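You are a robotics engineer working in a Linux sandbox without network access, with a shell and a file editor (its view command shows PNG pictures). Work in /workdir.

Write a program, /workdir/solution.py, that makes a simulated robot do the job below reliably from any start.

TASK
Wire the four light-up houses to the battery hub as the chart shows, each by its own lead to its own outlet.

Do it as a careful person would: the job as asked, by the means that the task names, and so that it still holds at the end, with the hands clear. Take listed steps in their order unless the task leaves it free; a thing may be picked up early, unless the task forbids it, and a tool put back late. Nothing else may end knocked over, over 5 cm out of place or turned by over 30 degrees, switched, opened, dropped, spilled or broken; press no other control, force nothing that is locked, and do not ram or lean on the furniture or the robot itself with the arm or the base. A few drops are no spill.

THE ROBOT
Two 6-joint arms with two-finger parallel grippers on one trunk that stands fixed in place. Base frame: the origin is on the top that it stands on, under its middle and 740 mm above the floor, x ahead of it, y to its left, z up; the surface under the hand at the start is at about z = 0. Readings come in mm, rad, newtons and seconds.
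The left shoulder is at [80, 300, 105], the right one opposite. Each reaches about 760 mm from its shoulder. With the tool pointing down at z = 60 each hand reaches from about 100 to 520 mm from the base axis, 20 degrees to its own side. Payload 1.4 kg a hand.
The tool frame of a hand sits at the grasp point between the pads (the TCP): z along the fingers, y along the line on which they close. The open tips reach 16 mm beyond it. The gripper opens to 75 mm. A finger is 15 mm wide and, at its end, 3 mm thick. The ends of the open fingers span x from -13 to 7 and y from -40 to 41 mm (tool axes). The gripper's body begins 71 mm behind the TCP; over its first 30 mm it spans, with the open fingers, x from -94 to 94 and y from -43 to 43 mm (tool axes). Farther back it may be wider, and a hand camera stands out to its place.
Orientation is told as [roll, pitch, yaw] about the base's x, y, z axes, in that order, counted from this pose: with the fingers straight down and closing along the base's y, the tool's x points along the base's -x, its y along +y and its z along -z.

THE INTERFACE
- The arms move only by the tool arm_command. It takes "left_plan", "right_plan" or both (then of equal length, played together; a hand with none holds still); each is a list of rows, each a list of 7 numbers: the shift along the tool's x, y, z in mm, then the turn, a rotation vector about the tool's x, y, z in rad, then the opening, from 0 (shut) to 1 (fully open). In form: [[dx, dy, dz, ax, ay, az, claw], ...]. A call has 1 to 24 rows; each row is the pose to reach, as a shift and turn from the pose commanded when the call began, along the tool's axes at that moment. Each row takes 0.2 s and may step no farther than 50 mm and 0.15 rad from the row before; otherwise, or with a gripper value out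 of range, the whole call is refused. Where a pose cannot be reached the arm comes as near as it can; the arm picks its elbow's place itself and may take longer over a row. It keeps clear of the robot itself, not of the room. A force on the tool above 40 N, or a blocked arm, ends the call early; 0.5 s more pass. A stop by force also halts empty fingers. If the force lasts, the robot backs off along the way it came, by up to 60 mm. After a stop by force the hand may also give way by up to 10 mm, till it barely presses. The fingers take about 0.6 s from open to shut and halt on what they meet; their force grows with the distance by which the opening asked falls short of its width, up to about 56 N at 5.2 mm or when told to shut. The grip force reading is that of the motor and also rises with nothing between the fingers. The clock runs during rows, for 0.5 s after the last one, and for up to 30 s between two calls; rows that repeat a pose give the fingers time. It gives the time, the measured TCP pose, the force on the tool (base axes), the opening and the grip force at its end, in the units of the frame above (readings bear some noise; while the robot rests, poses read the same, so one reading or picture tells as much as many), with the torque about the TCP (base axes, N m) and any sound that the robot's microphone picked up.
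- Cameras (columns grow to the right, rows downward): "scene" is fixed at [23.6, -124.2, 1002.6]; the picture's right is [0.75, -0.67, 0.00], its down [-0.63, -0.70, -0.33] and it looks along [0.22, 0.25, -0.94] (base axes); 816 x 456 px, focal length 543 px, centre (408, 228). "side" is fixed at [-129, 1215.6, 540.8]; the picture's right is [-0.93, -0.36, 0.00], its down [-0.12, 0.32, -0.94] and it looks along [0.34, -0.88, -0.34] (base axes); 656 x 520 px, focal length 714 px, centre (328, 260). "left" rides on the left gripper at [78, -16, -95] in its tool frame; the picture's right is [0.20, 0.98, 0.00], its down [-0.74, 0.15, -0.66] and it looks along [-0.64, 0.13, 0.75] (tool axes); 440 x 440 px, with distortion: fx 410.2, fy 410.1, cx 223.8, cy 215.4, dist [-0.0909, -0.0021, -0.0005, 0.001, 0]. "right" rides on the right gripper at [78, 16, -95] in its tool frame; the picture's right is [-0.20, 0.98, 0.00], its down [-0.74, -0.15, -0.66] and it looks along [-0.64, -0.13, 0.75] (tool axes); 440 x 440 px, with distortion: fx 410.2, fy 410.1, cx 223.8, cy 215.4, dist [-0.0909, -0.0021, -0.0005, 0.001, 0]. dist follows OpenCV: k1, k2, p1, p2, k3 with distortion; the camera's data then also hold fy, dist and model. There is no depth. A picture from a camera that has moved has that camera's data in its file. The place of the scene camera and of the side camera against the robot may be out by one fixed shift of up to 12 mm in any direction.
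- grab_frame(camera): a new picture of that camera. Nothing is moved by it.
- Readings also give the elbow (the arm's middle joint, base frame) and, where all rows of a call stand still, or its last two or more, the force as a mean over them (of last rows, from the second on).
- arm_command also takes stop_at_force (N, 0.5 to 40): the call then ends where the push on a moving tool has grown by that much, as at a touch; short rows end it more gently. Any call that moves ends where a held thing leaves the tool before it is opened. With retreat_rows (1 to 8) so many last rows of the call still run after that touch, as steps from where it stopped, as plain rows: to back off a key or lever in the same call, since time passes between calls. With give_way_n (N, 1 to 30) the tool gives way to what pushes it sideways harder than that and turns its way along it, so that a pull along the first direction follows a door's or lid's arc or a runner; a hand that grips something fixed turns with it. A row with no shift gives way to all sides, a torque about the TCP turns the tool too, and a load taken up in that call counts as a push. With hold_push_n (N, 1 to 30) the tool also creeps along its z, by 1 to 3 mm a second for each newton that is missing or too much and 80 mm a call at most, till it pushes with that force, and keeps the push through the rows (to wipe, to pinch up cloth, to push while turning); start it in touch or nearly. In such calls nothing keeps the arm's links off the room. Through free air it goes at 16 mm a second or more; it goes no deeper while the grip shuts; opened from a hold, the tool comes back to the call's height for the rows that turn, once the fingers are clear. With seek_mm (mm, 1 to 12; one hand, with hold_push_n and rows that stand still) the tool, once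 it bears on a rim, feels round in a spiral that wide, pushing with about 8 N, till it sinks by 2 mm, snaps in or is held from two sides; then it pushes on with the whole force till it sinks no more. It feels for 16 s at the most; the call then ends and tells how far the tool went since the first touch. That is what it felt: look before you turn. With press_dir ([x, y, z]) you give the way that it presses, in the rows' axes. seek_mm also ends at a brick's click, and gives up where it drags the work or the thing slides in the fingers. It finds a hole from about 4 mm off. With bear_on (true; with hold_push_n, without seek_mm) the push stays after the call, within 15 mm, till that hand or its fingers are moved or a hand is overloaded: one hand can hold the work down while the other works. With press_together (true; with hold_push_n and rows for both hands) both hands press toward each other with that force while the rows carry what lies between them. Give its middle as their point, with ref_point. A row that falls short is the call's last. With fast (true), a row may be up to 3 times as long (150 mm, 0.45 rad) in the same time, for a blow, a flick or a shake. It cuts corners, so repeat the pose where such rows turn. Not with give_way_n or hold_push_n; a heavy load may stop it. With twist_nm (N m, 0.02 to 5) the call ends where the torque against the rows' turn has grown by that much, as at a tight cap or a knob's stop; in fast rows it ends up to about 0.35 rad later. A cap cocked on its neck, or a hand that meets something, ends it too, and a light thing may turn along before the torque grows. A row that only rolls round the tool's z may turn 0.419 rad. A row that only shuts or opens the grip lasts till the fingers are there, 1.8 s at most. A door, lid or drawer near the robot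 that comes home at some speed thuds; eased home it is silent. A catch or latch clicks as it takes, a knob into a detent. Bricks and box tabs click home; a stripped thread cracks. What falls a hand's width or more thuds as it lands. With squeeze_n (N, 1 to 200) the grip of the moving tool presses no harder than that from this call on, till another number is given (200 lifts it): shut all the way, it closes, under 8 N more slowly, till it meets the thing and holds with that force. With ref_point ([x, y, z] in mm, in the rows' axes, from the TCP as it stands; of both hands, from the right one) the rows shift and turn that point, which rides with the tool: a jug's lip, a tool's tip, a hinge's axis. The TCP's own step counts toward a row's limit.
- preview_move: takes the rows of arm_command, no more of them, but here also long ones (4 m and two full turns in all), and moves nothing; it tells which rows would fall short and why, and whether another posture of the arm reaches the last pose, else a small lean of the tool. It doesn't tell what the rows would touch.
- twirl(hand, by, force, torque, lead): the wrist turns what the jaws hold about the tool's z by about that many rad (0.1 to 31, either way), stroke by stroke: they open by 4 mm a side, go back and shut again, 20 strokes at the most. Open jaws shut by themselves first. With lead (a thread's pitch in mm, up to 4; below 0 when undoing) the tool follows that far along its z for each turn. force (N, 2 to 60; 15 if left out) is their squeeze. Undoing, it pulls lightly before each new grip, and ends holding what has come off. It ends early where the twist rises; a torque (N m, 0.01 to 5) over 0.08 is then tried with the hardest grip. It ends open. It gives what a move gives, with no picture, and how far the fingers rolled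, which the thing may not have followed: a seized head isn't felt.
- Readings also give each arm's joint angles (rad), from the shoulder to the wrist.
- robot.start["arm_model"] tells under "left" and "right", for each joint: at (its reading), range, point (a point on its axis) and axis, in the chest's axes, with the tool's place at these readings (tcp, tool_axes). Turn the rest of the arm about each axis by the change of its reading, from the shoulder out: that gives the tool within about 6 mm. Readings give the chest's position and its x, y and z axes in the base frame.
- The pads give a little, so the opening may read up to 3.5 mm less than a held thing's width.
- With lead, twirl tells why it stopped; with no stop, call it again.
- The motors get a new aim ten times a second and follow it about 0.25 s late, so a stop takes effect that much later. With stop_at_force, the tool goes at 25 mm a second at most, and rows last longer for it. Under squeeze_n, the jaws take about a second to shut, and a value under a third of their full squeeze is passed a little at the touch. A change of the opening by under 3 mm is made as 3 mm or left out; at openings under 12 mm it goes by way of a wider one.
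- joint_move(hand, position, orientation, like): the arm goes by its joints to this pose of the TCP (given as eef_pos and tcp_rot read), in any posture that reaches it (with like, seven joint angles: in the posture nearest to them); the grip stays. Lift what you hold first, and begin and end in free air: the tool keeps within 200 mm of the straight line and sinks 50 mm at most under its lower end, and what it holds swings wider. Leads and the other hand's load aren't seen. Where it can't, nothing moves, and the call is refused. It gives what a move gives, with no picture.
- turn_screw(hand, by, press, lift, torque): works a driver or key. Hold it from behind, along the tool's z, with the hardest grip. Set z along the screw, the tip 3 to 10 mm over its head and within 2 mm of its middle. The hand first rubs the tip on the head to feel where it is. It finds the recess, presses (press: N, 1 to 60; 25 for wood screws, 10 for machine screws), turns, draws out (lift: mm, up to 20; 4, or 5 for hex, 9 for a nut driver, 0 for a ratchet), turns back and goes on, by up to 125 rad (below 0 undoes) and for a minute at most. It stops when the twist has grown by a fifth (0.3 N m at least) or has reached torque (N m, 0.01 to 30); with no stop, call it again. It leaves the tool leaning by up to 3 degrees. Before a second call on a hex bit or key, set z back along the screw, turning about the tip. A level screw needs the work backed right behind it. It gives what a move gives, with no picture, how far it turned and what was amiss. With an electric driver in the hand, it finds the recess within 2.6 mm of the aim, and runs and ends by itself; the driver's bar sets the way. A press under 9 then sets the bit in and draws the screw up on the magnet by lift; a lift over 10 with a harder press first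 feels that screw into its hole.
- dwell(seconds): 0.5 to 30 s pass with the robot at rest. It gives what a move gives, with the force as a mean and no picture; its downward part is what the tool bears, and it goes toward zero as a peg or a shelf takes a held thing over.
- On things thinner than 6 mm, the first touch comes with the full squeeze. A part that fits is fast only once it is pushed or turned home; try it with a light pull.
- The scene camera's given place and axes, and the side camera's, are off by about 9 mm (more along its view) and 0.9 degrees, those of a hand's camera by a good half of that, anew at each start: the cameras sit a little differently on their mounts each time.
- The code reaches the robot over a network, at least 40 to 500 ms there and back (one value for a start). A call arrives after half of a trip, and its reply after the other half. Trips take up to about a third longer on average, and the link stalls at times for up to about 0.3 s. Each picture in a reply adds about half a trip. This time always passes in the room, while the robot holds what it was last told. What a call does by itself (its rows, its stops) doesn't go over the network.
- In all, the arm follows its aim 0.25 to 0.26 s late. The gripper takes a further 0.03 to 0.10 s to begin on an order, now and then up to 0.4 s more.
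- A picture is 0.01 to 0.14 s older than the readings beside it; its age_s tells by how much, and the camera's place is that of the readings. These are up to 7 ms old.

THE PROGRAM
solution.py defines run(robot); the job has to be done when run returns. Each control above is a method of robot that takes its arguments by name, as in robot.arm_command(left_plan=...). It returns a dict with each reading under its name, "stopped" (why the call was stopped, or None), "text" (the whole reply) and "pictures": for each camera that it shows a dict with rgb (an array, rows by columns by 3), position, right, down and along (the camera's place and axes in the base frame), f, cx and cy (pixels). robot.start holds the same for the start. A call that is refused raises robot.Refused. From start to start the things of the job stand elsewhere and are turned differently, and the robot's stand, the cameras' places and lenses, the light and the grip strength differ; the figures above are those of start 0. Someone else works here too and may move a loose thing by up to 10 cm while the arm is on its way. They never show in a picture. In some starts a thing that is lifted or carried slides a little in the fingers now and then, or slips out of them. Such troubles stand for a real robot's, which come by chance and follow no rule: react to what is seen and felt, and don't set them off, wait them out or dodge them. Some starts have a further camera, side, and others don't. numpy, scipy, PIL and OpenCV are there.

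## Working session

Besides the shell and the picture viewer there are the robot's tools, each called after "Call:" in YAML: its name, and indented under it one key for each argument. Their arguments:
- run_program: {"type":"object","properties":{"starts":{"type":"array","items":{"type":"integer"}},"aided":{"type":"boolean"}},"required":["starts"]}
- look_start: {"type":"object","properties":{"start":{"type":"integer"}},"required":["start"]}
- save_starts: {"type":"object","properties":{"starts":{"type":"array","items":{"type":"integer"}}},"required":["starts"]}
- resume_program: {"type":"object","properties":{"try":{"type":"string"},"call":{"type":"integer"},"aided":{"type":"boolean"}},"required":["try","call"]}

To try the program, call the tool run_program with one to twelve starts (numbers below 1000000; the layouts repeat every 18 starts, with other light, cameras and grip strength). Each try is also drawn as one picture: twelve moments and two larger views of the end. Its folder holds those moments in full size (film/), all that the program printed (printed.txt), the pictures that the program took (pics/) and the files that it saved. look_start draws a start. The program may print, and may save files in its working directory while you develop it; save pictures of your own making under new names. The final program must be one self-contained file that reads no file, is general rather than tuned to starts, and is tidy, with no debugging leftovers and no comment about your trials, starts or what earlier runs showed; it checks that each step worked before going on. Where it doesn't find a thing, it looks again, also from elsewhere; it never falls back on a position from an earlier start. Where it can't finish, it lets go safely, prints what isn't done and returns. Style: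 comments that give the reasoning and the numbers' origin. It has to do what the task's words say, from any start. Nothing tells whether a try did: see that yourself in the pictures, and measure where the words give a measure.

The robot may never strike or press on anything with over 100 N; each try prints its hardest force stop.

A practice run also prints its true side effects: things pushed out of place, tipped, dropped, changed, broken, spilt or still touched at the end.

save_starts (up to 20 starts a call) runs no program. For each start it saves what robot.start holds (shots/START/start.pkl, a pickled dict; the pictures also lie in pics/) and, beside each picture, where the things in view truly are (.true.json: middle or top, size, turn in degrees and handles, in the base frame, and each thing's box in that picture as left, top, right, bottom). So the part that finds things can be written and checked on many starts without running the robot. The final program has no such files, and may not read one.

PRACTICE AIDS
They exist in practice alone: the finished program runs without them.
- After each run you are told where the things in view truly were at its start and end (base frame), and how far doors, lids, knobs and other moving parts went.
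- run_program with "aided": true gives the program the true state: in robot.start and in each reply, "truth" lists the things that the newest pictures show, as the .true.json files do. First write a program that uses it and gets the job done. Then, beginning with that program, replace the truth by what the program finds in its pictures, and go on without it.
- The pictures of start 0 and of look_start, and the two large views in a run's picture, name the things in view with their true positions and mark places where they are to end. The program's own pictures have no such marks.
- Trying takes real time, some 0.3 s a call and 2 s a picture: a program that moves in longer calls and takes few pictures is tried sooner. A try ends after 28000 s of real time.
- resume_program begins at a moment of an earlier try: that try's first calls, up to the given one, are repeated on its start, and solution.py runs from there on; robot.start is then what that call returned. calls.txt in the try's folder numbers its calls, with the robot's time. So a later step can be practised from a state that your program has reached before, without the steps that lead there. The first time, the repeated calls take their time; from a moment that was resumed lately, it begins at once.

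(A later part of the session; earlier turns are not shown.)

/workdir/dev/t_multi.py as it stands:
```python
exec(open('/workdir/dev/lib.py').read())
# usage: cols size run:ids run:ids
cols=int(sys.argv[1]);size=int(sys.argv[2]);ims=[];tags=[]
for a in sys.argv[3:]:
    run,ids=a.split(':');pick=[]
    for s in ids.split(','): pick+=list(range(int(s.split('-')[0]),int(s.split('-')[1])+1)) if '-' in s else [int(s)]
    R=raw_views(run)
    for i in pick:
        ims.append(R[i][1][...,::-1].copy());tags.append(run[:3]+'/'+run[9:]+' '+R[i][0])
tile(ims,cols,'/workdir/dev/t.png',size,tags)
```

```bash
cd /workdir && cat parts/h_job*
```

```text
# ---------------------------------------------------------------- the wiring

class Grip:
    """A way to take a plug by its flanks, or a cord. The fingers tilt toward the pin
    (or, turned, toward the cord) and may lean aside to keep off a plinth."""
    PLUG_IN_TILT = 0.5      # less, and the fingers' beaks meet the house; more, and the camera nears the table

    def __init__(self, tilt, turned=False, lean=0.0, opening=34):
        # The fingertips end by the body's middle, their lowest corner 3.6 mm over the table: above the cords.
        hand = hand_pose([2 * np.cos(tilt) - 16 * np.sin(tilt) - 1.6, 0,
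                          16 * np.cos(tilt) + max(7 * np.sin(tilt), -3 * np.sin(tilt)) - 3.9 + 12 * abs(lean)], 0, tilt)
        self.facing = Pose(R=rot(Z * np.pi * turned))
        self.tool = self.facing @ Pose(R=rot(X * lean)) @ hand
        self.held = (self.facing @ hand).inv()      # the pads roll the plug square to them
        self.tilt, self.opening = tilt, opening
        self.plugs_in = tilt == self.PLUG_IN_TILT and not turned
        self.cost = 3 * abs(lean) + (34 - opening) / 16 + (self.PLUG_IN_TILT - tilt) + 0.9 * turned
        self.name = f"tilt {tilt} turned {turned} lean {lean} open {opening}"  # DEBUG

    def on(self, plug, up=0, along=0):
        return (plug @ Pose(X * along) @ self.tool).moved(Z * up)

    def over(self, plug):
        """From here the camera has the plug just above the fingertips."""
        return self.on(plug, 42).moved(-30 * self.tilt * (plug @ self.facing).R[:, 0])


# Close to an arm's base, the hand has to lean away from it.
GRIPS = [Grip(tilt, turned, lean, opening) for tilt in (0.5, 0.3, 0.1, -0.15, -0.35) for turned in (False, True)
         for lean, opening in ((0, 34), (0, 26), (-0.15, 26), (0.15, 26), (-0.3, 26), (0.3, 26))]
PLAIN_GRIP = GRIPS[0]
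# A cord lies lower than a plug's middle, so that these bring the fingertips down to the table.
CORD_GRIPS = [Grip(tilt, turned, 0, 17) for tilt in (0.3, 0.1, 0.5, -0.2) for turned in (False, True)]


class Job:
    """Chooses and carries out the steps. Costs rank the options; 1 is about a step that is a little awkward."""

    def __init__(self, robot):
        self.room = Room()
        self.hands = Hands(robot, self.room)
        self.held = None            # a held plug's pose in the tool's frame
        self.order = []             # the leads in the order of wiring
        self.lead = None            # the one whose turn it is
        self.colour = None          # the one in hand, or about to be
        self.last_seen = None       # its plug's pose when it last lay on the table
        self.tries = 0              # since a plug went in
        self.clearings = {}         # by colour: moves to make way for this lead
        self.failures = []          # the arm and its pose for each grip that came to nothing
        self.chance = np.random.default_rng(0)

    # ---- looking

    def survey(self):
        """Makes sure of the hands' cameras, then finds the sockets and reads the chart."""
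        for arm in self.hands.arms:
            with contextlib.suppress(Trouble):      # clear of the table, and bent enough to go anywhere
                arm.move(Pose(arm.pose.p + [-30, 0, 35], rot(-Y * 0.25) @ arm.pose.R))
            for retry in range(4):
                if arm.eye is None:
                    arm.move(hand_pose(arm.kin.base + [250, -60 * retry * np.sign(arm.kin.base[1]), 140], 0, 0.15))
                    arm.find_camera()
            if arm.eye is None:
                raise Trouble(f"the {arm.side} camera does not show the fingers")
        self.hands.park(self.hands.arms[1])
        self.hands.busy = self.hands.arms[0]
        find_fixtures(self.hands, self.room)
        read_chart(self.hands, self.room)

    def sight(self, view, fixture, guess):
        """The fit of a fixture in this view."""
        fit = fit_shape(view, fixture.shape, guess, spread_of([3, 3, 3, 0.02, 0.02, 0.02]), (8, 6, 4, 3, 2, 2))
        if fit.support < 0.8:
            fits = search(view, fixture.shape, [guess.moved(Y * y) for y in (-10, 10)])
            fits = [f for f in fits if norm(f.pose.p - guess.p) < 35]
            fit = max([fit] + fits, key=lambda f: f.support * min(f.count, 60))
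        taken = [(fit.pose @ s.home).at(part) for s in self.room.sockets if s.fixture is fixture and s.filled
                 for part in (PLUG_BODY, PLUG_BOOT)]
        fit = fit_shape(view.hiding(taken, 3), fixture.shape, fit.pose, spread_of([3] * 3 + [0.03] * 3), (3, 2, 2))
        log("    sight", show(fit.pose), round(fit.support, 2), fit.count)
        if fit.support < 0.62 or fit.count < 30:
            raise Trouble("a socket could not be made out")
        return fit

    def check_hold(self, arm, view, fresh=False):
        """Is the plug still held, and how? The pads fix its y, its roll and its yaw."""
        if not 11.5 < arm.width < 15.5:
            raise Trouble(f"the {self.colour} plug is not held well: the fingers are {arm.width:.1f} mm apart")
        shape, guess = held_shape(self.colour, view.tool), view.tool @ self.held
        known = fit_shape(view.whole, shape, guess, spread_of([0.1] * 3 + [0.002] * 3), (2,))
        best = known
        if fresh or known.support < 0.75:
            free = spread_of([3, 0.15, 3, 0.03, 0.08, 0.015], guess.R)
            best = fit_shape(view.whole, shape, guess, free, (6, 4, 3, 2, 2))
            if best.support < 0.7:
                begins = [guess @ Pose([x, 0, z], rot(Y * pitch))
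                          for x, z, pitch in itertools.product((-5, 0, 5), (-3, 0, 3), (-0.25, 0, 0.25))]
                best = max([best] + [fit_shape(view.whole, shape, b, free, (6, 4, 3, 2, 2)) for b in begins],
                           key=lambda fit: fit.support)
        # A white plug before a white plinth shows few edges: only a clearly better fit means that it slid.
        if fresh or best.support > known.support + 0.15:
            self.held = view.tool.inv() @ best.pose
        log("    hold", show(PLAIN_GRIP.tool @ self.held), "w", arm.width, "known", round(known.support, 2), "best", round(best.support, 2), best.count, when=best is not known)

    def inspect(self, view, socket, guess):
        """Sees from the free hand whether a plug is in the socket and how deep;
        gives its pose and the fixture's fit."""
        fixture = self.sight(view, socket.fixture, guess)
        seat = fixture.pose @ socket.home
        along = spread_of([2, 0.5, 0.5, 0.05, 0.02, 0.02], seat.R)
        fit = max((fit_shape(view, seated_shape(socket.colour), seat @ Pose(-X * out), along, (4, 3, 2, 2))
                   for out in (0, 3.5, 7)), key=lambda f: f.support)
        inside = sample(view.likeness(socket.colour), view.project(fit.pose.at(box((-12, -4, 3), (8, 4, 7))))).mean()
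        socket.filled = fit.support > 0.45 and inside > 0.4
        socket.depth = PIN_LENGTH + (seat.inv() @ fit.pose).p[0] if socket.filled else 0.0
        socket.checked = True
        log("  inspect", socket.colour, socket.name, show(seat.inv() @ fit.pose), "support", round(fit.support, 2), fit.count, "inside", round(float(inside), 2))
        return fit.pose, fixture

    # ---- choosing

    def room_for(self, arm, grip, plug, but=None):
        """The clearance of this grip on a plug at this pose; very low if the arm
        cannot reach it, and 15 mm farther."""
        poses = [grip.on(plug), grip.over(plug)]
        outward = level(arm.kin.base, arm.kin.bearing(plug.p)).R[:, 0]
        if any(arm.kin.solve(pose.moved(15 * outward))[1] < 0.12 for pose in poses):
            return -99
        clearance = self.hands.clearance(arm, grip.opening, but)
        return min(clearance(pose) for pose in poses)

    def sockets_for(self, arm, colour):
        return [s for s in self.room.open_sockets(colour) if arm.kin.solve(PLAIN_GRIP.on(s.seat))[1] > 0.15]

    def resting_place(self, arm, held, start, but=None, taken=()):
        """A spot and a heading at which this hand can lay a plug down, and a hand that
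        reaches its socket can take it up with the plain grip. A plug that only makes
        way for another lead may do without the latter, but has to get clear."""
        room, colour = self.room, self.colour
        spots, costs = room.parking(colour, start, self.order[:self.order.index(colour)])
        costs += sum(room.crowding(c, spots) * (0.4 if c == colour else 1.4) for c in COLOURS)
        costs += sum(20 * (distances(spots, place.p) < 45) for place in taken)
        if taken:       # no farther than need be, with the cord in tow
            costs += distances(spots, taken[-1].p) / 50
        if colour != self.lead:
            costs += 20 * (room.exposure([self.lead], spots) > 0.35)
        seats = np.array([s.seat.p for s in room.open_sockets(colour)])
        takers = [a for a in self.hands.arms if self.sockets_for(a, colour)]
        options = []
        for spot, cost in zip(spots[costs < 20], costs[costs < 20]):
            bearings = np.array([a.kin.bearing(spot) for a in takers if norm(spot - a.kin.base) < 460])
            for heading in np.arange(-6, 7) * 0.3:
                # The plain grip works up to 1.3 rad off an arm's bearing, and the cord turns a plug back by up to 0.6.
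                awkward = max(0, abs(wrap(heading - bearings)).min(initial=np.pi) - 0.7)
                turning = 0.4 * abs(wrap(heading - start.heading)) + awkward * (1.5 if colour == self.lead else 0.3)
                options.append((cost + distances(seats, spot).min() / 300 + turning + 0.5 * self.whim(),
                                level(spot, heading)))
        clearance = self.hands.clearance(arm, 34, but)
        makeshift, limit = None, np.inf if colour == self.lead or taken else 6.5
        for cost, place in cheapest_first(options):
            if cost > limit:
                break
            hand = place @ held.inv()
            if clearance(hand) > 10 and arm.kin.solve(hand)[1] > 0.15 and arm.kin.solve(hand.moved(Z * 60))[1] > 0.05:
                if any(norm(place.p - a.kin.base) < 460 and all(
                        self.room_for(a, PLAIN_GRIP, place @ Pose(R=rot(Z * turn)), but) > 8 for turn in (-0.35, 0.35))
                        for a in takers):
                    return place
                if makeshift is None and colour != self.lead and self.room_for(arm, PLAIN_GRIP, place, but) > 15:
                    makeshift, limit = place, cost + 0.7
        return makeshift

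    def choose(self, plugs):
        """Of one lead's plugs the one to take next, the hand, the grip and the socket;
        no socket if the plug is to be laid down again."""
        options, room = [], self.room
        if self.colour == self.lead and self.tries < 6:      # others are better drawn out by their cords first
            free = [p for p in plugs if not p.covered and not room.overhung(p.pose.p, 40)]
        else:
            free = [p for p in plugs if not p.covered] or plugs
        for plug, arm, grip in itertools.product(free, self.hands.arms, GRIPS):
            clearance = self.room_for(arm, grip, plug.pose, plug)
            if clearance < -1:
                continue
            # A stretched arm is the less exact.
            cost = (grip.cost + 0.5 * max(0, 5 - clearance) + max(0, norm(plug.pose.p - arm.kin.base) - 460) / 40
                    + room.before_row(plug.pose.p) / 150 + 0.2 * (arm is not self.hands.busy)
                    + 2 * self.whim() + 2.5 * self.failed_before(arm, grip.on(plug.pose)))
            options.append((cost + 3, plug, arm, grip, None))
            for socket in self.sockets_for(arm, plug.colour) if grip.plugs_in and plug.colour == self.lead else []:
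                # The lead's other plug should neither end up under this one nor be dragged along.
                apart = np.array([norm((socket.seat.at(-X * 15) - p.pose.p)[:2]) for p in plugs if p is not plug])
                upset = sum(4 * ramp(apart, 55, 25) + 2 * ramp(apart, 280, 440))
                far = norm(socket.seat.p - plug.pose.p) / 400 + norm(socket.seat.p - arm.kin.base) / 200
                options.append((cost + far - 2 + upset, plug, arm, grip, socket))
        for _, plug, arm, grip, socket in cheapest_first(options)[:25 if self.colour == self.lead else 8]:
            if socket or self.resting_place(arm, grip.held, plug.pose, plug):
                log("CHOOSE", plug.colour, plug.pose.p.round(), round(np.degrees(plug.pose.heading)), arm.side, grip.name, socket and socket.name, round(_, 1))
                return plug, arm, grip, socket
        log("NOTE no grip", [(p.pose.p.round(), round(np.degrees(p.pose.heading))) for p in plugs])
        return None

    def whim(self):
        """A chance cost that grows with the vain tries, so that they are not just repeated."""
        return max(0, self.tries - 2) * self.chance.random()

    def failed_before(self, arm, pose):
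        """How many grips much like this one have come to nothing."""
        return sum(np.exp(-(norm(pose.p - other.p) / 20) ** 2 - (norm(rotvec(pose.R @ other.R.T)) / 0.4) ** 2)
                   for hand, other in self.failures if hand is arm)

    @contextlib.contextmanager
    def trying(self, arm, pose):
        try:
            yield
        except Trouble:
            self.failures.append((arm, pose))
            raise

    # ---- handling

    def close_on(self, arm, grip, pose, locate, but=None, landing=0, leeway=5, squeeze=200):
        """From over a plug or a cord, goes down round it by sight and shuts the fingers.
        If they land off a plug's middle, they comb along it from there. Gives its pose."""
        def go(up, along, opening, enough):
            nonlocal pose
            for _ in range(4):
                if self.hands.clearance(arm, opening, but)(grip.on(pose, up, along)) < -4:
                    raise Trouble(f"there is no room for the fingers by the {self.colour} plug")
                goal = grip.on(pose, up, along)
                arm.move(goal, 60, opening)
                held_back = norm((goal.p - arm.pose.p)[:2]) > 5
                seen = locate(arm.look(), pose)
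                # One fit is 2 mm off along the view, so fits are blended unless the thing has moved.
                pose = pose.toward(seen, 0.6 if norm(seen.p - pose.p) < 6 else 1)
                miss = pose.R.T @ (grip.on(pose, up, along).p - arm.pose.p)
                log("   down", up, along, "miss", miss.round(1), np.degrees(rotvec(pose.R.T @ grip.on(pose).R @ arm.pose.R.T @ pose.R)).round(1))
                if (abs(miss) < enough).all():
                    return
                up += 1.2 * held_back       # a fingertip that rubs on the table holds the soft wrist back
            if miss[2] < -leeway or abs(miss[0]) > enough[0] + leeway:
                raise Trouble(f"the fingers do not get down by the {self.colour} lead")
            if miss[2] < -2.5:      # they rest on something, and are not to scrape over it
                arm.move(arm.pose, learn=False)
< truncated lines 246-386 >
...room.sockets if s.colour == colour and s.filled] + plugs:
            yield follow_cord(self.hands, room, colour, pose @ boot, CORD_LENGTH)
        cord = room.cells[(room.cords[colour] > 0.8) & (room.before_row(room.cells) > 60)]
        for point in self.chance.permutation(cord)[:2]:
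            yield follow_cord(self.hands, room, colour, Pose(point), CORD_LENGTH, np.pi)

    def choose_pinch(self, path):
        """Where to pinch a cord near the end of this path, where to draw it, the hand and the grip."""
        room, colour = self.room, self.lead
        spots, options = room.open_spots(), []
        covered = room.exposure(self.order[:self.order.index(colour)], spots)
        for back, pose in list(enumerate(path[::-1]))[4:34:2]:
            # About 110 mm at a time, out of the wired leads' bows, and away from the plug so that it follows.
            costs = (abs(distances(spots, pose.p) - 110) / 20 + 2 * covered
                     - (distances(spots, path[-1].p) - norm(pose.p - path[-1].p)) / 30)
            for socket in room.sockets:
                if socket.colour == colour and socket.filled:       # the rest of the cord has to stay slack
                    costs += 99 * (distances(spots, socket.seat.p) > CORD_LENGTH - 100 - back * CORD_STEP)
            cost = back / 10 + sum(room.crowding(c, pose.p[None])[0] * (1 if c == colour else 3) for c in COLOURS)
            options += [(cost + costs[k] + self.whim(), pose, spots[k]) for k in costs.argsort()[:6] if costs[k] < 50]
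        for (_, pose, spot), grip, arm in itertools.product(cheapest_first(options), CORD_GRIPS, self.hands.arms):
            if (self.failed_before(arm, grip.on(pose)) < 0.3 and self.room_for(arm, grip, pose) > 4
                    and self.room_for(arm, grip, Pose(spot + Z * 15, pose.R)) > 4):
                return pose, spot, arm, grip
        return None

    def draw_out(self):
        """Pinches the lead's cord near such a plug and drags that into the open."""
        def locate(view, pose):
            found, score = on_cord(view, colour, pose, 9.6, 0.4)
            log("     cord", found.p.round(1), round(np.degrees(found.heading)), round(score, 2))
            return found if score > 0.3 else pose

        room, colour, known = self.room, self.lead, self.room.loose(self.lead)
        for path in self.cord_paths():
            if self.tries % 5 and any(p not in known for p in room.loose(colour)):
                return      # the plug has turned up on the way, or elsewhere than it was thought to lie
            pinch = self.choose_pinch(path)
            if pinch:
                break
        else:
            room.forget(colour)
            hunt(self.hands, room, colour, 99, None, 0.7 * np.sin(2 * self.tries))
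            raise Trouble(f"no hand can get at the {colour} cord")
        pose, spot, arm, grip = pinch
        log("CHOOSE cord", colour, "end", path[-1].p.round(), "at", pose.p.round(), "to", spot, arm.side, grip.name)
        with self.trying(arm, grip.on(pose)):
            self.hands.travel(arm, grip.over(pose), 26)
            pose, score = on_cord(arm.look(), colour, pose, 16, 0.5)
            if score < 0.3:
                raise Trouble(f"the {colour} cord is not where it seemed to be")
            # Held this lightly, the cord slips before it tears.
            pose = self.close_on(arm, grip, pose, locate, leeway=9, squeeze=8)
        log("NOTE pinched", arm.width)
        room.stirred()
        room.forget(colour)
        self.last_seen = Pose((path[-1].p + pose.p) / 2)
        if arm.width < 0.3:     # on a cord the pads read 1 mm apart
            raise Trouble(f"the fingers missed the {colour} cord")
        arm.shift(Z * 20, 60)
        arm.carry(grip.on(Pose(spot + Z * 10, pose.R)))
        self.let_go(arm, 17)

    def plug_in(self, arm, socket):
        """Lines the pin up by sight, feels it in lightly and pushes it home."""
        def goal(gap, offset=0):
            return fixture @ socket.home @ Pose(-X * (gap + PIN_LENGTH) + offset) @ self.held.inv()

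        fixture, aside = socket.fixture.pose, np.zeros(3)
        self.hands.travel(arm, goal(90, Z * 25))
        self.check_carried(arm)
        for attempt in range(6):
            if self.hands.clearance(arm, 14, socket)(socket.seat @ self.held.inv()) < -3:
                raise Trouble(f"the {socket.colour} plug sits askew in the fingers")
            for step, (gap, up) in enumerate([(40, 12)] * (attempt == 0) + [(18, 0)] + [(5, 0)] * 6):
                arm.move(goal(gap, Z * up + aside), 150 if gap > 20 else 50)
                fixture, tip = self.pin_tip(arm, socket, fixture)
                astray = norm((tip - aside)[1:])
                if gap == 5 and (astray < 0.5 + 0.1 * step or astray > 15):
                    break
            if astray > 5:
                break
            since, seat = arm.q, fixture @ socket.home @ Pose(aside)
            self.press(arm, seat, since, [(-3, 0), (-2, 0), (-1, 0), (-1, 0), (0, 0), (1, 1), (2, 1.5), (3, 2), (3, 2),
                                          (3, 2), (4, 3), (5, 4), (6.5, 5.5), (8, 7), (8, 7), (8, 7)])
            tip = self.pin_tip(arm, socket, fixture)[1]
            # On the face beside the socket the pin reads 3 mm aside or more. A taut cord lets it sink less far.
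            if norm(tip[1:]) < 2.5 and tip[0] > (PIN_ENTERED if norm(tip[1:]) > 1 else 1):
                return self.push_home(arm, socket, fixture, since)
            log("NOTE missed", tip.round(1))
            # The socket takes the pin from 2.4 mm off. Aim against the miss; where none shows, try round about.
            miss = tip[1:] if norm(tip[1:]) > 1.5 else 4 * np.array([np.sin(2.4 * attempt), np.cos(2.4 * attempt)])
            aside = np.r_[0, np.clip(0.5 * aside[1:] - 0.45 * miss, -2.5, 2.5)]
        arm.move(goal(40), 80)
        raise Trouble(f"the {socket.colour} plug did not find {socket.name}")

    def pin_tip(self, arm, socket, fixture):
        """The fixture's pose, and the place of the held plug's tip from the socket's mouth."""
        view = arm.look()
        self.check_hold(arm, view)
        plug = view.tool @ self.held
        fixture = self.sight(view.hiding([plug.at(part) for part in (PLUG_BODY, PLUG_PIN, PLUG_BOOT)], 3),
                             socket.fixture, fixture).pose
        tip = ((fixture @ socket.home).inv() @ plug).at(X * PIN_TIP) - X * PLUG_FRONT
        log("   tip", tip.round(1), np.degrees(rotvec(((fixture @ socket.home).inv() @ plug).R)).round(1))
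        return fixture, tip

    def press(self, arm, seat, since, rows):
        """Each row: how deep to aim the pin, and with what force along it."""
        aims = [arm.bent(seat @ Pose(X * (depth - PIN_LENGTH)) @ self.held.inv(), seat.R[:, 0] * force,
                         seat.at(X * PLUG_FRONT), since) for depth, force in rows]
        try:
            arm.play(aims)
        except Trouble:
            pass        # the arm takes a hard push for a block and eases off; the picture tells how far it got

    def push_home(self, arm, socket, fixture, since):
        """With the pin in the socket's mouth: short pushes, each harder, until it is home."""
        socket.filled, socket.pushes = True, socket.pushes + 1
        try:
            # A longer push of this force would count as a blocked arm.
            for peak in (30, 36, 42):
                pulse = peak * np.array([0.3, 0.5, 0.75, 0.95, 1, 0.8, 0.5, 0.25, 0.1, 0.1])
                self.press(arm, fixture @ socket.home, since, [(PIN_LENGTH, force) for force in pulse])
                log("   pushed", peak)
                if self.pin_tip(arm, socket, fixture)[1][0] > PIN_HOME:
                    break
        finally:
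            self.let_go(arm)
        view = arm.look()
        self.hands.calibration.learn(view, socket.fixture, self.inspect(view, socket, fixture)[1])
        socket.checked = False
        if socket.depth < PIN_HOME:
            raise Trouble(f"the {socket.colour} plug is not home in {socket.name}")
        self.tries = 0

    def push_again(self, socket):
        """Takes hold of a plug that sticks in its socket but is not home."""
        def locate(view, _):
            nonlocal fixture
            pose, fit = self.inspect(view, socket, fixture)
            fixture = fit.pose
            return pose

        self.colour, fixture = socket.colour, socket.fixture.pose
        arm = min(self.hands.arms, key=lambda a: norm(socket.seat.p - a.kin.base))
        self.hands.travel(arm, PLAIN_GRIP.over(socket.seat), PLAIN_GRIP.opening, socket)
        pose = locate(arm.look(), socket.seat)
        if socket.filled:
            self.last_seen = pose = self.close_on(arm, PLAIN_GRIP, pose, locate, socket)
            self.take_hold(arm, PLAIN_GRIP, pose)
            fixture = self.pin_tip(arm, socket, fixture)[0]
            self.push_home(arm, socket, fixture, arm.kin.solve(arm.pose.moved(-X * 5), arm.q)[0])

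    # ---- the whole job

    def free_hand(self):
        """After a setback: lays down what is still held, and gets the fingers off the table."""
        arm = self.hands.busy
        if self.held is not None and 11.5 < arm.width < 15.5 and arm.pose.p[2] > 35:
            if self.room.before_row(arm.pose.p) < 60:       # the pin may stick in a socket
                arm.shift(-X * (70 - self.room.before_row(arm.pose.p)), 80)
            with contextlib.suppress(Trouble):
                if not self.check_carried(arm) & self.room.anchored():
                    return self.lay_down(arm)
            if self.held is not None and arm.width > 11.5:      # then it goes down where it is
                arm.shift(Z * (PLUG_HALF + 3 - (arm.pose @ self.held).p[2]), 60, False)
        if self.held is not None:
            self.last_seen = arm.pose @ self.held
        if self.held is not None or (arm and arm.pose.p[2] < 50):
            self.let_go(arm)
        if arm:
            self.hands.uncorner(arm)

    def move_one_plug(self):
        """One lead is finished before the next is begun, and the others' plugs are
        first moved from where its cord will lie: so the leads don't tangle."""
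        room = self.room
        colours = [c for c in COLOURS if room.open_sockets(c)]
        if self.lead not in colours or self.tries > 8:
            for colour in colours:
                hunt(self.hands, room, colour, 4)
            order = sorted(room.lead_order(colours), key=lambda c: c == self.lead)
            self.order = [c for c in COLOURS if c not in colours] + order
            self.lead, self.last_seen, self.tries, self.clearings = order[0], None, 0, dict.fromkeys(COLOURS, 0)
        if self.last_seen:
            hunt(self.hands, room, self.colour, 3, self.last_seen.p * [1, 1, 0], 0.7 * np.sin(2 * self.tries))
        self.last_seen = choice = None
        # The last lead to be wired is moved first, so that it lies lowest.
        for self.colour in self.order[:self.order.index(self.lead):-1]:
            in_way = [p for p in room.loose(self.colour) if room.exposure([self.lead], [p.pose.p])[0] > 0.5]
            if in_way and self.clearings[self.colour] < 4:
                choice = self.choose(in_way)
                self.clearings[self.colour] += 1 if choice else 2
                if choice:
                    break
        else:
            self.colour = self.lead
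            hunt(self.hands, room, self.lead, 3, None, 0.7 * np.sin(2 * self.tries))
            self.tries += 1
            choice = self.choose(room.loose(self.lead)) if self.tries % 5 else None
        for arm in self.hands.arms:
            arm.give = 14 + 4 * max(0, self.tries - 1)      # a cord that winds round others may need a few newtons
        if choice is None:
            return self.draw_out()
        plug, arm, grip, socket = choice
        self.pick(arm, plug, grip)
        if socket:
            self.plug_in(arm, socket)
        elif self.held is not None:
            self.lay_down(arm)

    def check_fixture(self, fixture, turn):
        """Looks from above at how deep the plugs sit in the hub or in a house."""
        sockets = [s for s in self.room.sockets if s.fixture is fixture]
        view = self.hands.look_at(np.mean([s.seat.p for s in sockets], axis=0), 220, (0.15, 0.3, 0.45),
                                  fixture.pose.heading, turn, 0.3)
        if view is None:
            raise Trouble("there is no place to look at a socket from")
        for socket in sockets:
            self.inspect(view, socket, fixture.pose)
            socket.pushes *= socket.filled

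    def wire(self):
        """Takes one step after another, until all plugs were seen home or setbacks pile up with no gain."""
        sockets, setbacks, most = self.room.sockets, 0, 0
        for _ in range(150):
            try:
                self.free_hand()
                shallow = [s for s in sockets if s.shallow]
                emptied = [s for s in sockets if s.pushes and not s.filled]
                if shallow and setbacks % 4 < 3:
                    self.push_again(shallow[0])
                elif emptied:       # a plug that droops in the socket is hard to see from the side
                    self.check_fixture(emptied[0].fixture, 0.3 * np.sin(2 * setbacks))
                elif not all(s.filled for s in sockets):
                    self.move_one_plug()
                elif not all(s.checked for s in sockets):
                    self.check_fixture(min((s.fixture for s in sockets if not s.checked), key=lambda f: f.pose.p[1]),
                                       0.3 * np.sin(2 * setbacks))
                elif shallow:
                    self.push_again(shallow[0])
                else:
                    return
            except (Trouble, np.linalg.LinAlgError) as trouble:     # a fit to a poor picture may be singular
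                print("setback:", trouble)
                log("SETBACK", trouble)
                setbacks += 1
            home = sum(s.depth >= PIN_HOME for s in sockets)
            if home > most:
                setbacks, most = 0, home
            if setbacks > 24:
                return

    def finish(self):
        """Leaves the hands empty and clear of the work, and tells how far the job got."""
        for _ in range(3):
            try:
                self.free_hand()
                if self.hands.busy:
                    self.hands.park(self.hands.busy)
            except Trouble as trouble:
                print("setback:", trouble)
        undone = [f"{s.colour} lead to {s.name}" for s in self.room.sockets if s.depth < PIN_HOME]
        if undone or not self.room.sockets:
            print("not done:", ", ".join(undone) or "no lead is wired")
        else:
            print("all eight plugs are home")


def run(robot):
    job = Job(robot)
    try:
        job.survey()
        job.wire()
    except Trouble as trouble:
        print("gave up:", trouble)
    finally:
        job.finish()
```

```bash
cd /workdir && sed -n 244,390p parts/h_job.py
```

```text
            if miss[2] < -2.5:      # they rest on something, and are not to scrape over it
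                arm.move(arm.pose, learn=False)

        # Still above the plug, the fingers are centred, lest one come down on it.
        go(19, landing, max(grip.opening, 26), [4, max(1.5, (grip.opening - 22) / 4), 4])
        if landing:
            go(0, landing, grip.opening, [4, 3, 1.5])
        go(0, 0, grip.opening, [2, 3.5, 1.4])
        arm.fingers(0, squeeze_n=squeeze)
        return pose

    def take_hold(self, arm, grip, pose):
        """Sees how the plug that lay at this pose sits between the shut fingers."""
        self.held = Pose((arm.pose.inv() @ pose).p * [1, 0, 1], grip.held.R)
        self.check_hold(arm, arm.look(), True)

    def pick(self, arm, plug, grip):
        """Takes a plug up from the table, with no other lead hanging on it."""
        def locate(view, pose):
            fit = fit_plug(view, plug.colour, pose)
            if fit.rating < 0.7:
                fit = max([fit] + [f for f in find_plugs(view, plug.colour) if norm(f.pose.p - pose.p) < 15
                                   and abs(wrap(f.pose.heading - pose.heading)) < 1], key=lambda f: f.rating)
            log("     fit", fit.pose.p.round(1), round(np.degrees(fit.pose.heading)), round(float(fit.rating), 2), fit.count)
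            if fit.count < 25:      # the fingers hide it
                return pose
            if fit.rating < 0.4:
                raise Trouble(f"the {plug.colour} plug is no longer where it was")
            # It lies level, unless one end rests on a cord.
            pitch = -np.arcsin(fit.pose.R[2, 0])
            return level(fit.pose.p, fit.pose.heading) @ Pose(R=rot(Y * pitch * ramp(abs(pitch), 0.04, 0.1)))

        over = grip.over(plug.pose)
        wide = self.hands.clearance(arm, 75, plug)(over) > 5        # open fingers hide less
        with self.trying(arm, grip.on(plug.pose)):
            self.hands.travel(arm, over, 75 if wide else max(grip.opening, 26), plug)
        view = arm.look()
        self.last_seen = plug.pose
        if plug not in self.room.note(view):
            self.room.drop(plug)
            raise Trouble(f"the {plug.colour} plug is no longer where it was")
        if self.room_for(arm, grip, plug.pose, plug) < -3:
            raise Trouble(f"the {plug.colour} plug needs another grip")
        if not plug.covered and own_lead_near(view, plug.colour, plug.pose):
            plug.covered = True
            raise Trouble(f"the {plug.colour} lead lies over its own plug")
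        self.room.drop(plug)
        clearance = self.hands.clearance(arm, grip.opening)

        def within_reach(pose):
            return clearance(pose) > -1 and arm.kin.solve(pose, arm.q)[1] > 0.1

        # The fingertips cover 20 mm of the plug's length; they land where no cord crosses.
        cords = crossings(view, plug.colour, plug.pose)
        landing = min((at for at in (0, -5, 5, -10, 10, -15, 15, -20)
                       if at == 0 or within_reach(grip.on(plug.pose, 0, at))),
                      key=lambda at: ramp(abs(cords - at), 12, 6).sum() + abs(at) / 15 + self.whim())
        log("NOTE cords", cords, "landing", landing, when=len(cords))
        with self.trying(arm, grip.on(plug.pose)):
            # A hard squeeze may wedge a rolled plug against the table, so it is lifted off that first.
            pose = self.close_on(arm, grip, plug.pose, locate, landing=landing, squeeze=15)
            self.room.stirred()
            held = arm.pose.inv() @ pose
            log("   gentle", arm.width)
            arm.shift(Z * 4, 40, False)
            arm.fingers(0, squeeze_n=200)
            self.take_hold(arm, grip, arm.pose @ held)
        # Drawn back first, it comes out from under a cord or a seated plug.
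        low, ahead = arm.pose, pose.R[:, 0] * [1, 1, 0]
        beneath = plug.covered or (cords > landing).any() or self.room.overhung(pose.p, 55)
        if beneath and within_reach(low.moved(-35 * ahead)):
            low = low.moved(-35 * ahead)
            arm.move(low, 80)
        arm.shift(Z * 50, 120)
        hanging = self.check_carried(arm)
        if hanging & (set(COLOURS) if self.colour == self.lead else self.room.anchored()):
            # Carried along, that cord would be drawn taut round the fingers. It hangs
            # behind them, so the plug is slid on over the table to leave it there.
            ahead *= grip.facing.R[0, 0]
            onward = list(itertools.takewhile(within_reach, (low.moved(far * ahead) for far in range(30, 81, 10))))
            log("NOTE hanging", hanging, len(onward))
            if onward:
                arm.move(low, 80, learn=False)
                arm.move(onward[-1], 60, learn=False)
                arm.shift(Z * 50, 120)
                hanging = self.check_carried(arm)
        # When all else has failed, it may yet slide off on the way.
        if hanging & self.room.anchored() and self.tries < 7:
            raise Trouble(f"another cord hangs on the {self.colour} plug")

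    def check_carried(self, arm):
        """Makes sure of the hold, and gives the leads that hang on the plug."""
        view = arm.look()
        self.check_hold(arm, view, True)
        return hanging_cords(view, self.colour, view.tool @ self.held)

    def let_go(self, arm, opening=31):
        """Takes the strain off, opens just wide enough to clear a neighbour, and rises."""
        with contextlib.suppress(Trouble):
            arm.move(arm.pose, learn=False)
        self.held = None
        arm.fingers(opening, squeeze_n=200)
        ahead = arm.pose.R[:, 2] * [1, 1, 0]
        arm.shift(Z * 48 - 35 * ahead, 100)

    def lay_down(self, arm):
        """The cord may drag the lead's other plug to the chosen spot, so the hand looks
        first, and feels whether the plug gets down to the table."""
        taken = []
        for _ in range(2):
            place = self.resting_place(arm, self.held, self.last_seen, None, taken)
            if place is None:
                break
            log("  lay at", place.p, round(np.degrees(place.heading)))
            goal = place @ self.held.inv()
            # Coming in pin first leaves the cord trailing straight behind.
            above = goal.moved(Z * 40 - 25 * place.R[:, 0])
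            self.hands.travel(arm, above)
            view = arm.look()
            self.room.note(view.hiding([(view.tool @ self.held).at(part) for part in (PLUG_BODY, PLUG_BOOT)], 8))
            taken.append(place)
            if all(norm(p.pose.p - place.p) > 32 for p in self.room.plugs):
                arm.move(goal.moved(Z * 0.5), 70, learn=False)
                log("  laid high by", (arm.pose.p - goal.p).round(1))
                # A cord under it keeps it 4 mm up, a plug 15.
                if arm.pose.p[2] < goal.p[2] + 10:
                    self.let_go(arm)
                    self.room.plugs.append(Plug(self.colour, place))
                    self.room.note(arm.look())
                    return
                arm.move(above, 100)
            log("NOTE spot taken")
        raise Trouble(f"there is no place to lay the {self.colour} plug")

    def cord_paths(self):
        """Poses along the lead's cord, toward a plug that cannot be made out or taken: followed
        from that plug, else from the other end, else from wherever the cord was seen."""
        room, colour = self.room, self.lead
        boot = level(-X * (PIN_TIP + 8), np.pi)
        plugs = [p.pose for p in room.loose(colour)][::1 if self.tries % 2 else -1]
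        for pose in [] if room.missing(colour) else plugs:
            yield follow_cord(self.hands, room, colour, pose @ boot, 200)[::-1]
        for pose in [s.seat for s in room.sockets if s.colour == colour and s.filled] + plugs:
            yield follow_cord(self.hands, room, colour, pose @ boot, CORD_LENGTH)
        cord = room.cells[(room.cords[colour] > 0.8) & (room.before_row(room.cells) > 60)]
        for point in self.chance.permutation(cord)[:2]:
            yield follow_cord(self.hands, room, colour, Pose(point), CORD_LENGTH, np.pi)
```

```bash
cd /workdir && cat parts/a_head.py && sed -n 1,110p parts/f_room.py
```

```text
"""Wires the four light-up houses to the battery hub as the chart shows.

The hands' cameras do all the seeing: the hand and the things show in one picture,
so the arms' errors drop out where it matters.

1. Survey: find the hub and the houses, learn the arms' errors from them, and read
   from the chart which house takes which lead and which outlet.
2. Lead by lead: move other plugs from where its cord will lie, then take each of its
   plugs, line the pin up by sight, feel it in and push it home. A plug that lies
   awkwardly is laid down anew, or drawn into the open by its cord.
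3. Look at all eight sockets once more, push again what is not home, and park.

Each step checks its result. One that fails raises Trouble; the hand then lays down
what it holds, and the next step is chosen afresh from what is seen.

Lengths are in mm, angles in rad, forces in N; places are in the base frame
unless a comment says otherwise.
"""
import contextlib
import copy
import functools
import itertools

import cv2
import numpy as np
from scipy.ndimage import gaussian_filter1d
from scipy.spatial.transform import Rotation

# ---------------------------------------------------------------- geometry

X, Y, Z = np.eye(3)
TOOL_DOWN = np.diag([-1.0, 1.0, -1.0])      # tool axes at roll = pitch = yaw = 0


def rot(vector):
    return cv2.Rodrigues(np.asarray(vector, float))[0]


def rotvec(matrix):
    return Rotation.from_matrix(matrix).as_rotvec()


def norm(vector):
    return float(np.linalg.norm(vector))


def distances(points, point):
    return np.linalg.norm(points - point, axis=-1)


def wrap(angle):
    return (angle + np.pi) % (2 * np.pi) - np.pi


def cheapest_first(options):
    """Options are tuples that begin with a cost."""
    return sorted(options, key=lambda option: option[0])


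class Pose:
    """A place p and axes R (columns); a @ b chains two poses."""

    def __init__(self, p=(0, 0, 0), R=None):
        self.p = np.array(p, float)
        self.R = np.eye(3) if R is None else np.array(R, float)

    def __matmul__(self, other):
        return Pose(self.p + self.R @ other.p, self.R @ other.R)

    def inv(self):
        return Pose(-self.R.T @ self.p, self.R.T)

    def at(self, points):
        return np.asarray(points, float) @ self.R.T + self.p

    def moved(self, shift):
        return Pose(self.p + shift, self.R)

    def toward(self, other, part):
        return Pose(self.p + part * (other.p - self.p),
                    rot(part * rotvec(other.R @ self.R.T)) @ self.R)

    @property
    def heading(self):
        return float(np.arctan2(self.R[1, 0], self.R[0, 0]))


def level(p, heading):
    return Pose(p, rot(Z * heading))


# ---------------------------------------------------------------- what is known of the table

class Fixture:
    """The hub or a house."""

    def __init__(self, shape):
        self.shape, self.pose, self.weight = shape, None, 0
        self.front = np.zeros((0, 3))       # colours seen on a house's front

    def blocks(self):
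        if self.shape is hub_shape:
            return [(self.pose, (0, -HUB_HALF, 0), (HUB_DEPTH, HUB_HALF, FIXTURE_TOP))]
        return [(self.pose, (0, -PLINTH_HALF, 0), (PLINTH_DEPTH, PLINTH_HALF, FIXTURE_TOP)),
                (self.pose, (FRONT_X, -FRONT_HALF, 0), (PLINTH_DEPTH, FRONT_HALF, EAVES_Z)),
                (self.pose, (FRONT_X, -FRONT_HALF / 2, 0), (PLINTH_DEPTH, FRONT_HALF / 2, RIDGE_Z))]


class Socket:
    """An outlet of the hub or a house's inlet, with the colour of the lead that belongs in it."""

    def __init__(self, name, fixture, place, colour):
        self.name, self.fixture, self.colour = name, fixture, colour
        self.home = Pose(place - X * PLUG_FRONT)        # a seated plug, in the fixture's frame
        self.filled = False     # a plug sticks in it
        self.depth = 0.0        # how far its pin is in
        self.checked = False    # seen so since the hands last moved a lead
        self.pushes = 0

    @property
    def shallow(self):
        """The last look, from above, is good to 0.5 mm: what it finds drawn out a little is pushed once more."""
        return self.filled and self.depth < (PIN_LENGTH - 0.9 if self.checked and self.pushes < 2 else PIN_HOME)

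    @property
    def seat(self):
        return self.fixture.pose @ self.home


class Plug:
    """A plug that lies loose; sureness tells how clearly its two ends were told apart."""

    def __init__(self, colour, pose, sureness=0.2):
        self.colour, self.pose, self.sureness = colour, pose, sureness
        self.covered = False        # by its own lead

    def update(self, fit):
        if self.pose.R[:, 0] @ fit.pose.R[:, 0] > -0.5:
            self.pose, self.sureness = fit.pose, max(self.sureness, fit.sureness)
        elif fit.sureness >= self.sureness:
            self.pose, self.sureness = fit.pose, fit.sureness
        else:
            self.pose, self.sureness = fit.reverse, self.sureness - fit.sureness


class Room:
    """The fixtures and their sockets, the loose plugs, and a map of each lead's cord."""
    # The arms' bases, the pole of the scene camera between them, and the bases' feet:
    # the room that preview_move keeps clear round them.
    STAND = [(Pose([60, y, 0]), (-60, -60, 0), (60, 60, 170)) for y in (-300, 300)] + [
        (Pose(), (-60, -50, 0), (45, 50, 900))]
    FEET = [(Pose([60, y, 0]), (-60, -60, 0), (45, 60, 65)) for y in (-245, 245)]

    def __init__(self):
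        self.hub, self.houses, self.sockets, self.plugs = None, [], [], []
        self.span = (-np.inf, np.inf)       # the stretch of table, in y, that the job takes up
        self.cells = np.array(list(itertools.product(range(100, 481, 5), range(-800, 801, 5), [3])), float)
        self.cords = {colour: np.zeros(len(self.cells)) for colour in COLOURS}

    @property
    def fixtures(self):
        return self.houses + [self.hub] * (self.hub is not None)

    def open_sockets(self, colour):
        return [s for s in self.sockets if s.colour == colour and not s.filled]

    def anchored(self):
        return {s.colour for s in self.sockets if s.filled}

    def missing(self, colour):
        return len(self.loose(colour)) < len(self.open_sockets(colour))

    def loose(self, colour):
        return [p for p in self.plugs if p.colour == colour]

    def exposure(self, colours, points):
        """From 0 to 1: how surely one of these leads, once wired, covers these points.
        Its cord springs into a bow before its sockets: half an ellipse, give or take 45 mm."""
        inside = np.full(len(points), -np.inf)
        for colour in colours:
            a, b = (s.seat.at(-X * PIN_TIP) for s in self.sockets if s.colour == colour)
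            depth = np.sqrt(max(2 * (CORD_LENGTH / np.pi) ** 2 - norm(b - a) ** 2 / 4, 0))
            angle = np.linspace(0, np.pi, 20)
            bow = (a + b) / 2 + np.outer(np.cos(angle), b - a) / 2 - np.outer(np.sin(angle), X * depth)
            outline = np.float32(np.vstack([bow, a + 99 * X, b + 99 * X])[:, :2])
            depths = [cv2.pointPolygonTest(outline, tuple(p[:2]), True) for p in np.array(points).tolist()]
            inside = np.maximum(inside, depths)
        return ramp(inside, -65, -25)

    def open_spots(self):
        """A grid of places for a plug in the open, between the row and the robot."""
        spots = self.cells[(self.cells[:, :2] % 20 == 0).all(axis=1)] * [1, 1, 0] + Z * PLUG_HALF
        spots = spots[abs(self.before_row(spots) - 165) < 90]
        spots = spots[(spots[:, 1] > self.span[0] + 70) & (spots[:, 1] < self.span[1] - 70)]
        for pose, _, _ in self.STAND:
            spots = spots[distances(spots, pose.p) > 170]
        return spots

    def crowding(self, colour, points):
        """How much of this lead's cord was last seen round each point: 1 for a cord through it."""
```

```bash
cd /workdir && ls runs/033_start79 && grep -n "red" runs/033_start79/log.txt | head -60; python3 dev/t_multi.py 3 440 033_start79:169,211,219,225,227
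```

```text
calls.txt
film
film.png
log.txt
pics
printed.txt
solution.py
views.pkl
31:   64 v12     note red [[391,-31, 7], 93, 0.7, 48)]
33:   64 v12     note red [[391,-31, 9], 91, 0.99, 94), [347,-16, 9], 91, 0.81, 72)]
34:   64 v12     note red [[392,-31, 8], 90, 0.92, 77), [347,-15, 8], 91, 0.8, 37)]
35:   64 v12     note red [[391,-29, 7], 92, 0.99, 76), [347,-14, 7], 91, 0.99, 91)]
36:   64 v12     note red [[393,-33, 7], 90, 0.99, 85), [349,-17, 7], 90, 0.94, 89)]
38:   64 v12     note red [[390,-31, 8], 91, 0.98, 88), [346,-15, 9], 91, 0.9, 92)]
40:   64 v12     note red [[351,-15, 8], 91, 0.99, 74), [395,-30, 8], 92, 0.93, 62)]
50:   95 v14     note red [[393,-31, 6], 93, 0.98, 45), [350,-16, 6], 92, 0.97, 48)]
55:   98 v15     note red [[394,-31, 7], 93, 0.98, 41), [350,-15, 7], 92, 0.97, 46)]
66:  110 v17     note red [[353,-24, 6], 90, 0.81, 32)]
100:  177 v30  CHOOSE red [353. -24.   6] 90 right tilt 0.5 turned False lean 0 open 34 None 3.7
103:  194 v31     note red [[394,-31, 7], 90, 0.99, 77), [350,-14, 5], 91, 0.98, 68)]
118:  216 v38     note red [[394,-30, 6], 90, 0.96, 42)]
121:  223 v39     note red [[319,-82, 8], 82, 0.97, 63), [396,-32, 7], 90, 0.96, 44)]
124:  223 v39  CHOOSE red [396. -32.   7] 90 right tilt 0.5 turned False lean -0.3 open 26 None 4.6
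126:  229 v40     note red [[395,-31, 6], 90, 0.97, 73)]
141:  255 v47     note red [[317,-84, 8], 95, 0.86, 36)]
143:  263 v48     note red [[201,-149, 8], 116, 0.95, 77), [320,-87, 8], 103, 0.67, 34)]
207:  364 v76     note red [[316,-108, 8], 95, 0.64, 32)]
235:  411 v89     note red [[316,-90,12], 99, 0.78, 36)]
239:  414 v90     note red [[318,-88,13], 99, 0.99, 70), [202,-148, 13], 126, 0.97, 69)]
243:  417 v91     note red [[320,-93, 9], 101, 0.87, 38)]
247:  420 v92     note red [[316,-89,11], 98, 0.94, 34)]
335:  581 v130 CHOOSE red [316. -89.  11] 98 right tilt 0.5 turned False lean 0 open 34 outlet 4 1.3
338:  592 v131    note red [[319,-87, 5], 97, 0.98, 64)]
370:  634 v147   inspect red outlet 4 [-0.1 -0.2  0.3] [1.4 0.3 0.7] support 1.0 97 inside 1.0
371:  634 v147 CHOOSE red [202. -148.   13] 126 right tilt 0.5 turned False lean 0 open 34 None 4.5
373:  644 v148    note red [[162,-118, 7], 165, 0.98, 64)]
374:  644 v148 SETBACK the red plug is no longer where it was
375:  644 v148 CHOOSE red [162. -118.    7] 165 right tilt 0.3 turned False lean 0.15 open 26 None 5.9
377:  651 v149    note red [[161,-118, 7], 166, 0.98, 89)]
392:  687 v157    note red [[221,-66, 9], 1, 0.99, 117)]
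393:  687 v157 CHOOSE red [221. -66.   9] 1 left tilt 0.5 turned False lean 0 open 34 its house 2.6
396:  702 v158    note red [[222,-69,13], 0, 0.91, 64)]
419:  744 v169   inspect red its house [-1.   0.2 -0.4] [1.1 0.1 0.9] support 0.89 89 inside 1.0
509:  880 v210   inspect red outlet 4 [0.2 0.2 0.1] [0.8  0.  -0.3] support 1.0 76 inside 1.0
517:  889 v211   inspect red its house [-2.3  0.  -0.3] [1.5 0.7 0.8] support 0.99 86 inside 1.0
520:  892 v212   inspect red its house [-1.7  0.3 -0.5] [3.1 -0.5  1.6] support 0.99 92 inside 1.0
522:  894 v213   inspect red its house [-1.4  0.4 -0.7] [0.3 -1.6  0.2] support 0.96 103 inside 1.0
525:  895 v214   inspect red its house [-1.6  0.3 -0.7] [0.9 -1.2  0.5] support 0.84 100 inside 0.99
534:  905 v218   inspect red its house [-1.2  0.4 -0.5] [1.3 -0.4  0.5] support 0.98 95 inside 1.0
537:  908 v219   inspect red its house [-1.8  0.2 -0.5] [2.1 0.7 0.8] support 1.0 83 inside 1.0
540:  910 v220   inspect red its house [-1.3  0.3 -0.4] [1.7 -0.2  0.4] support 0.93 91 inside 1.0
542:  912 v221   inspect red its house [-1.   0.3 -0.6] [1.4 -1.1 -0.1] support 0.92 101 inside 1.0
545:  914 v222   inspect red its house [-1.5  0.3 -0.5] [0.5 -0.8  0.5] support 0.92 101 inside 0.99
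554:  924 v226   inspect red its house [-1.   0.4 -0.4] [1.7 -0.2  0.4] support 0.99 97 inside 1.0
557:  926 v227   inspect red its house [-1.6  0.1 -0.6] [2.4 0.7 0.8] support 0.96 84 inside 1.0
```

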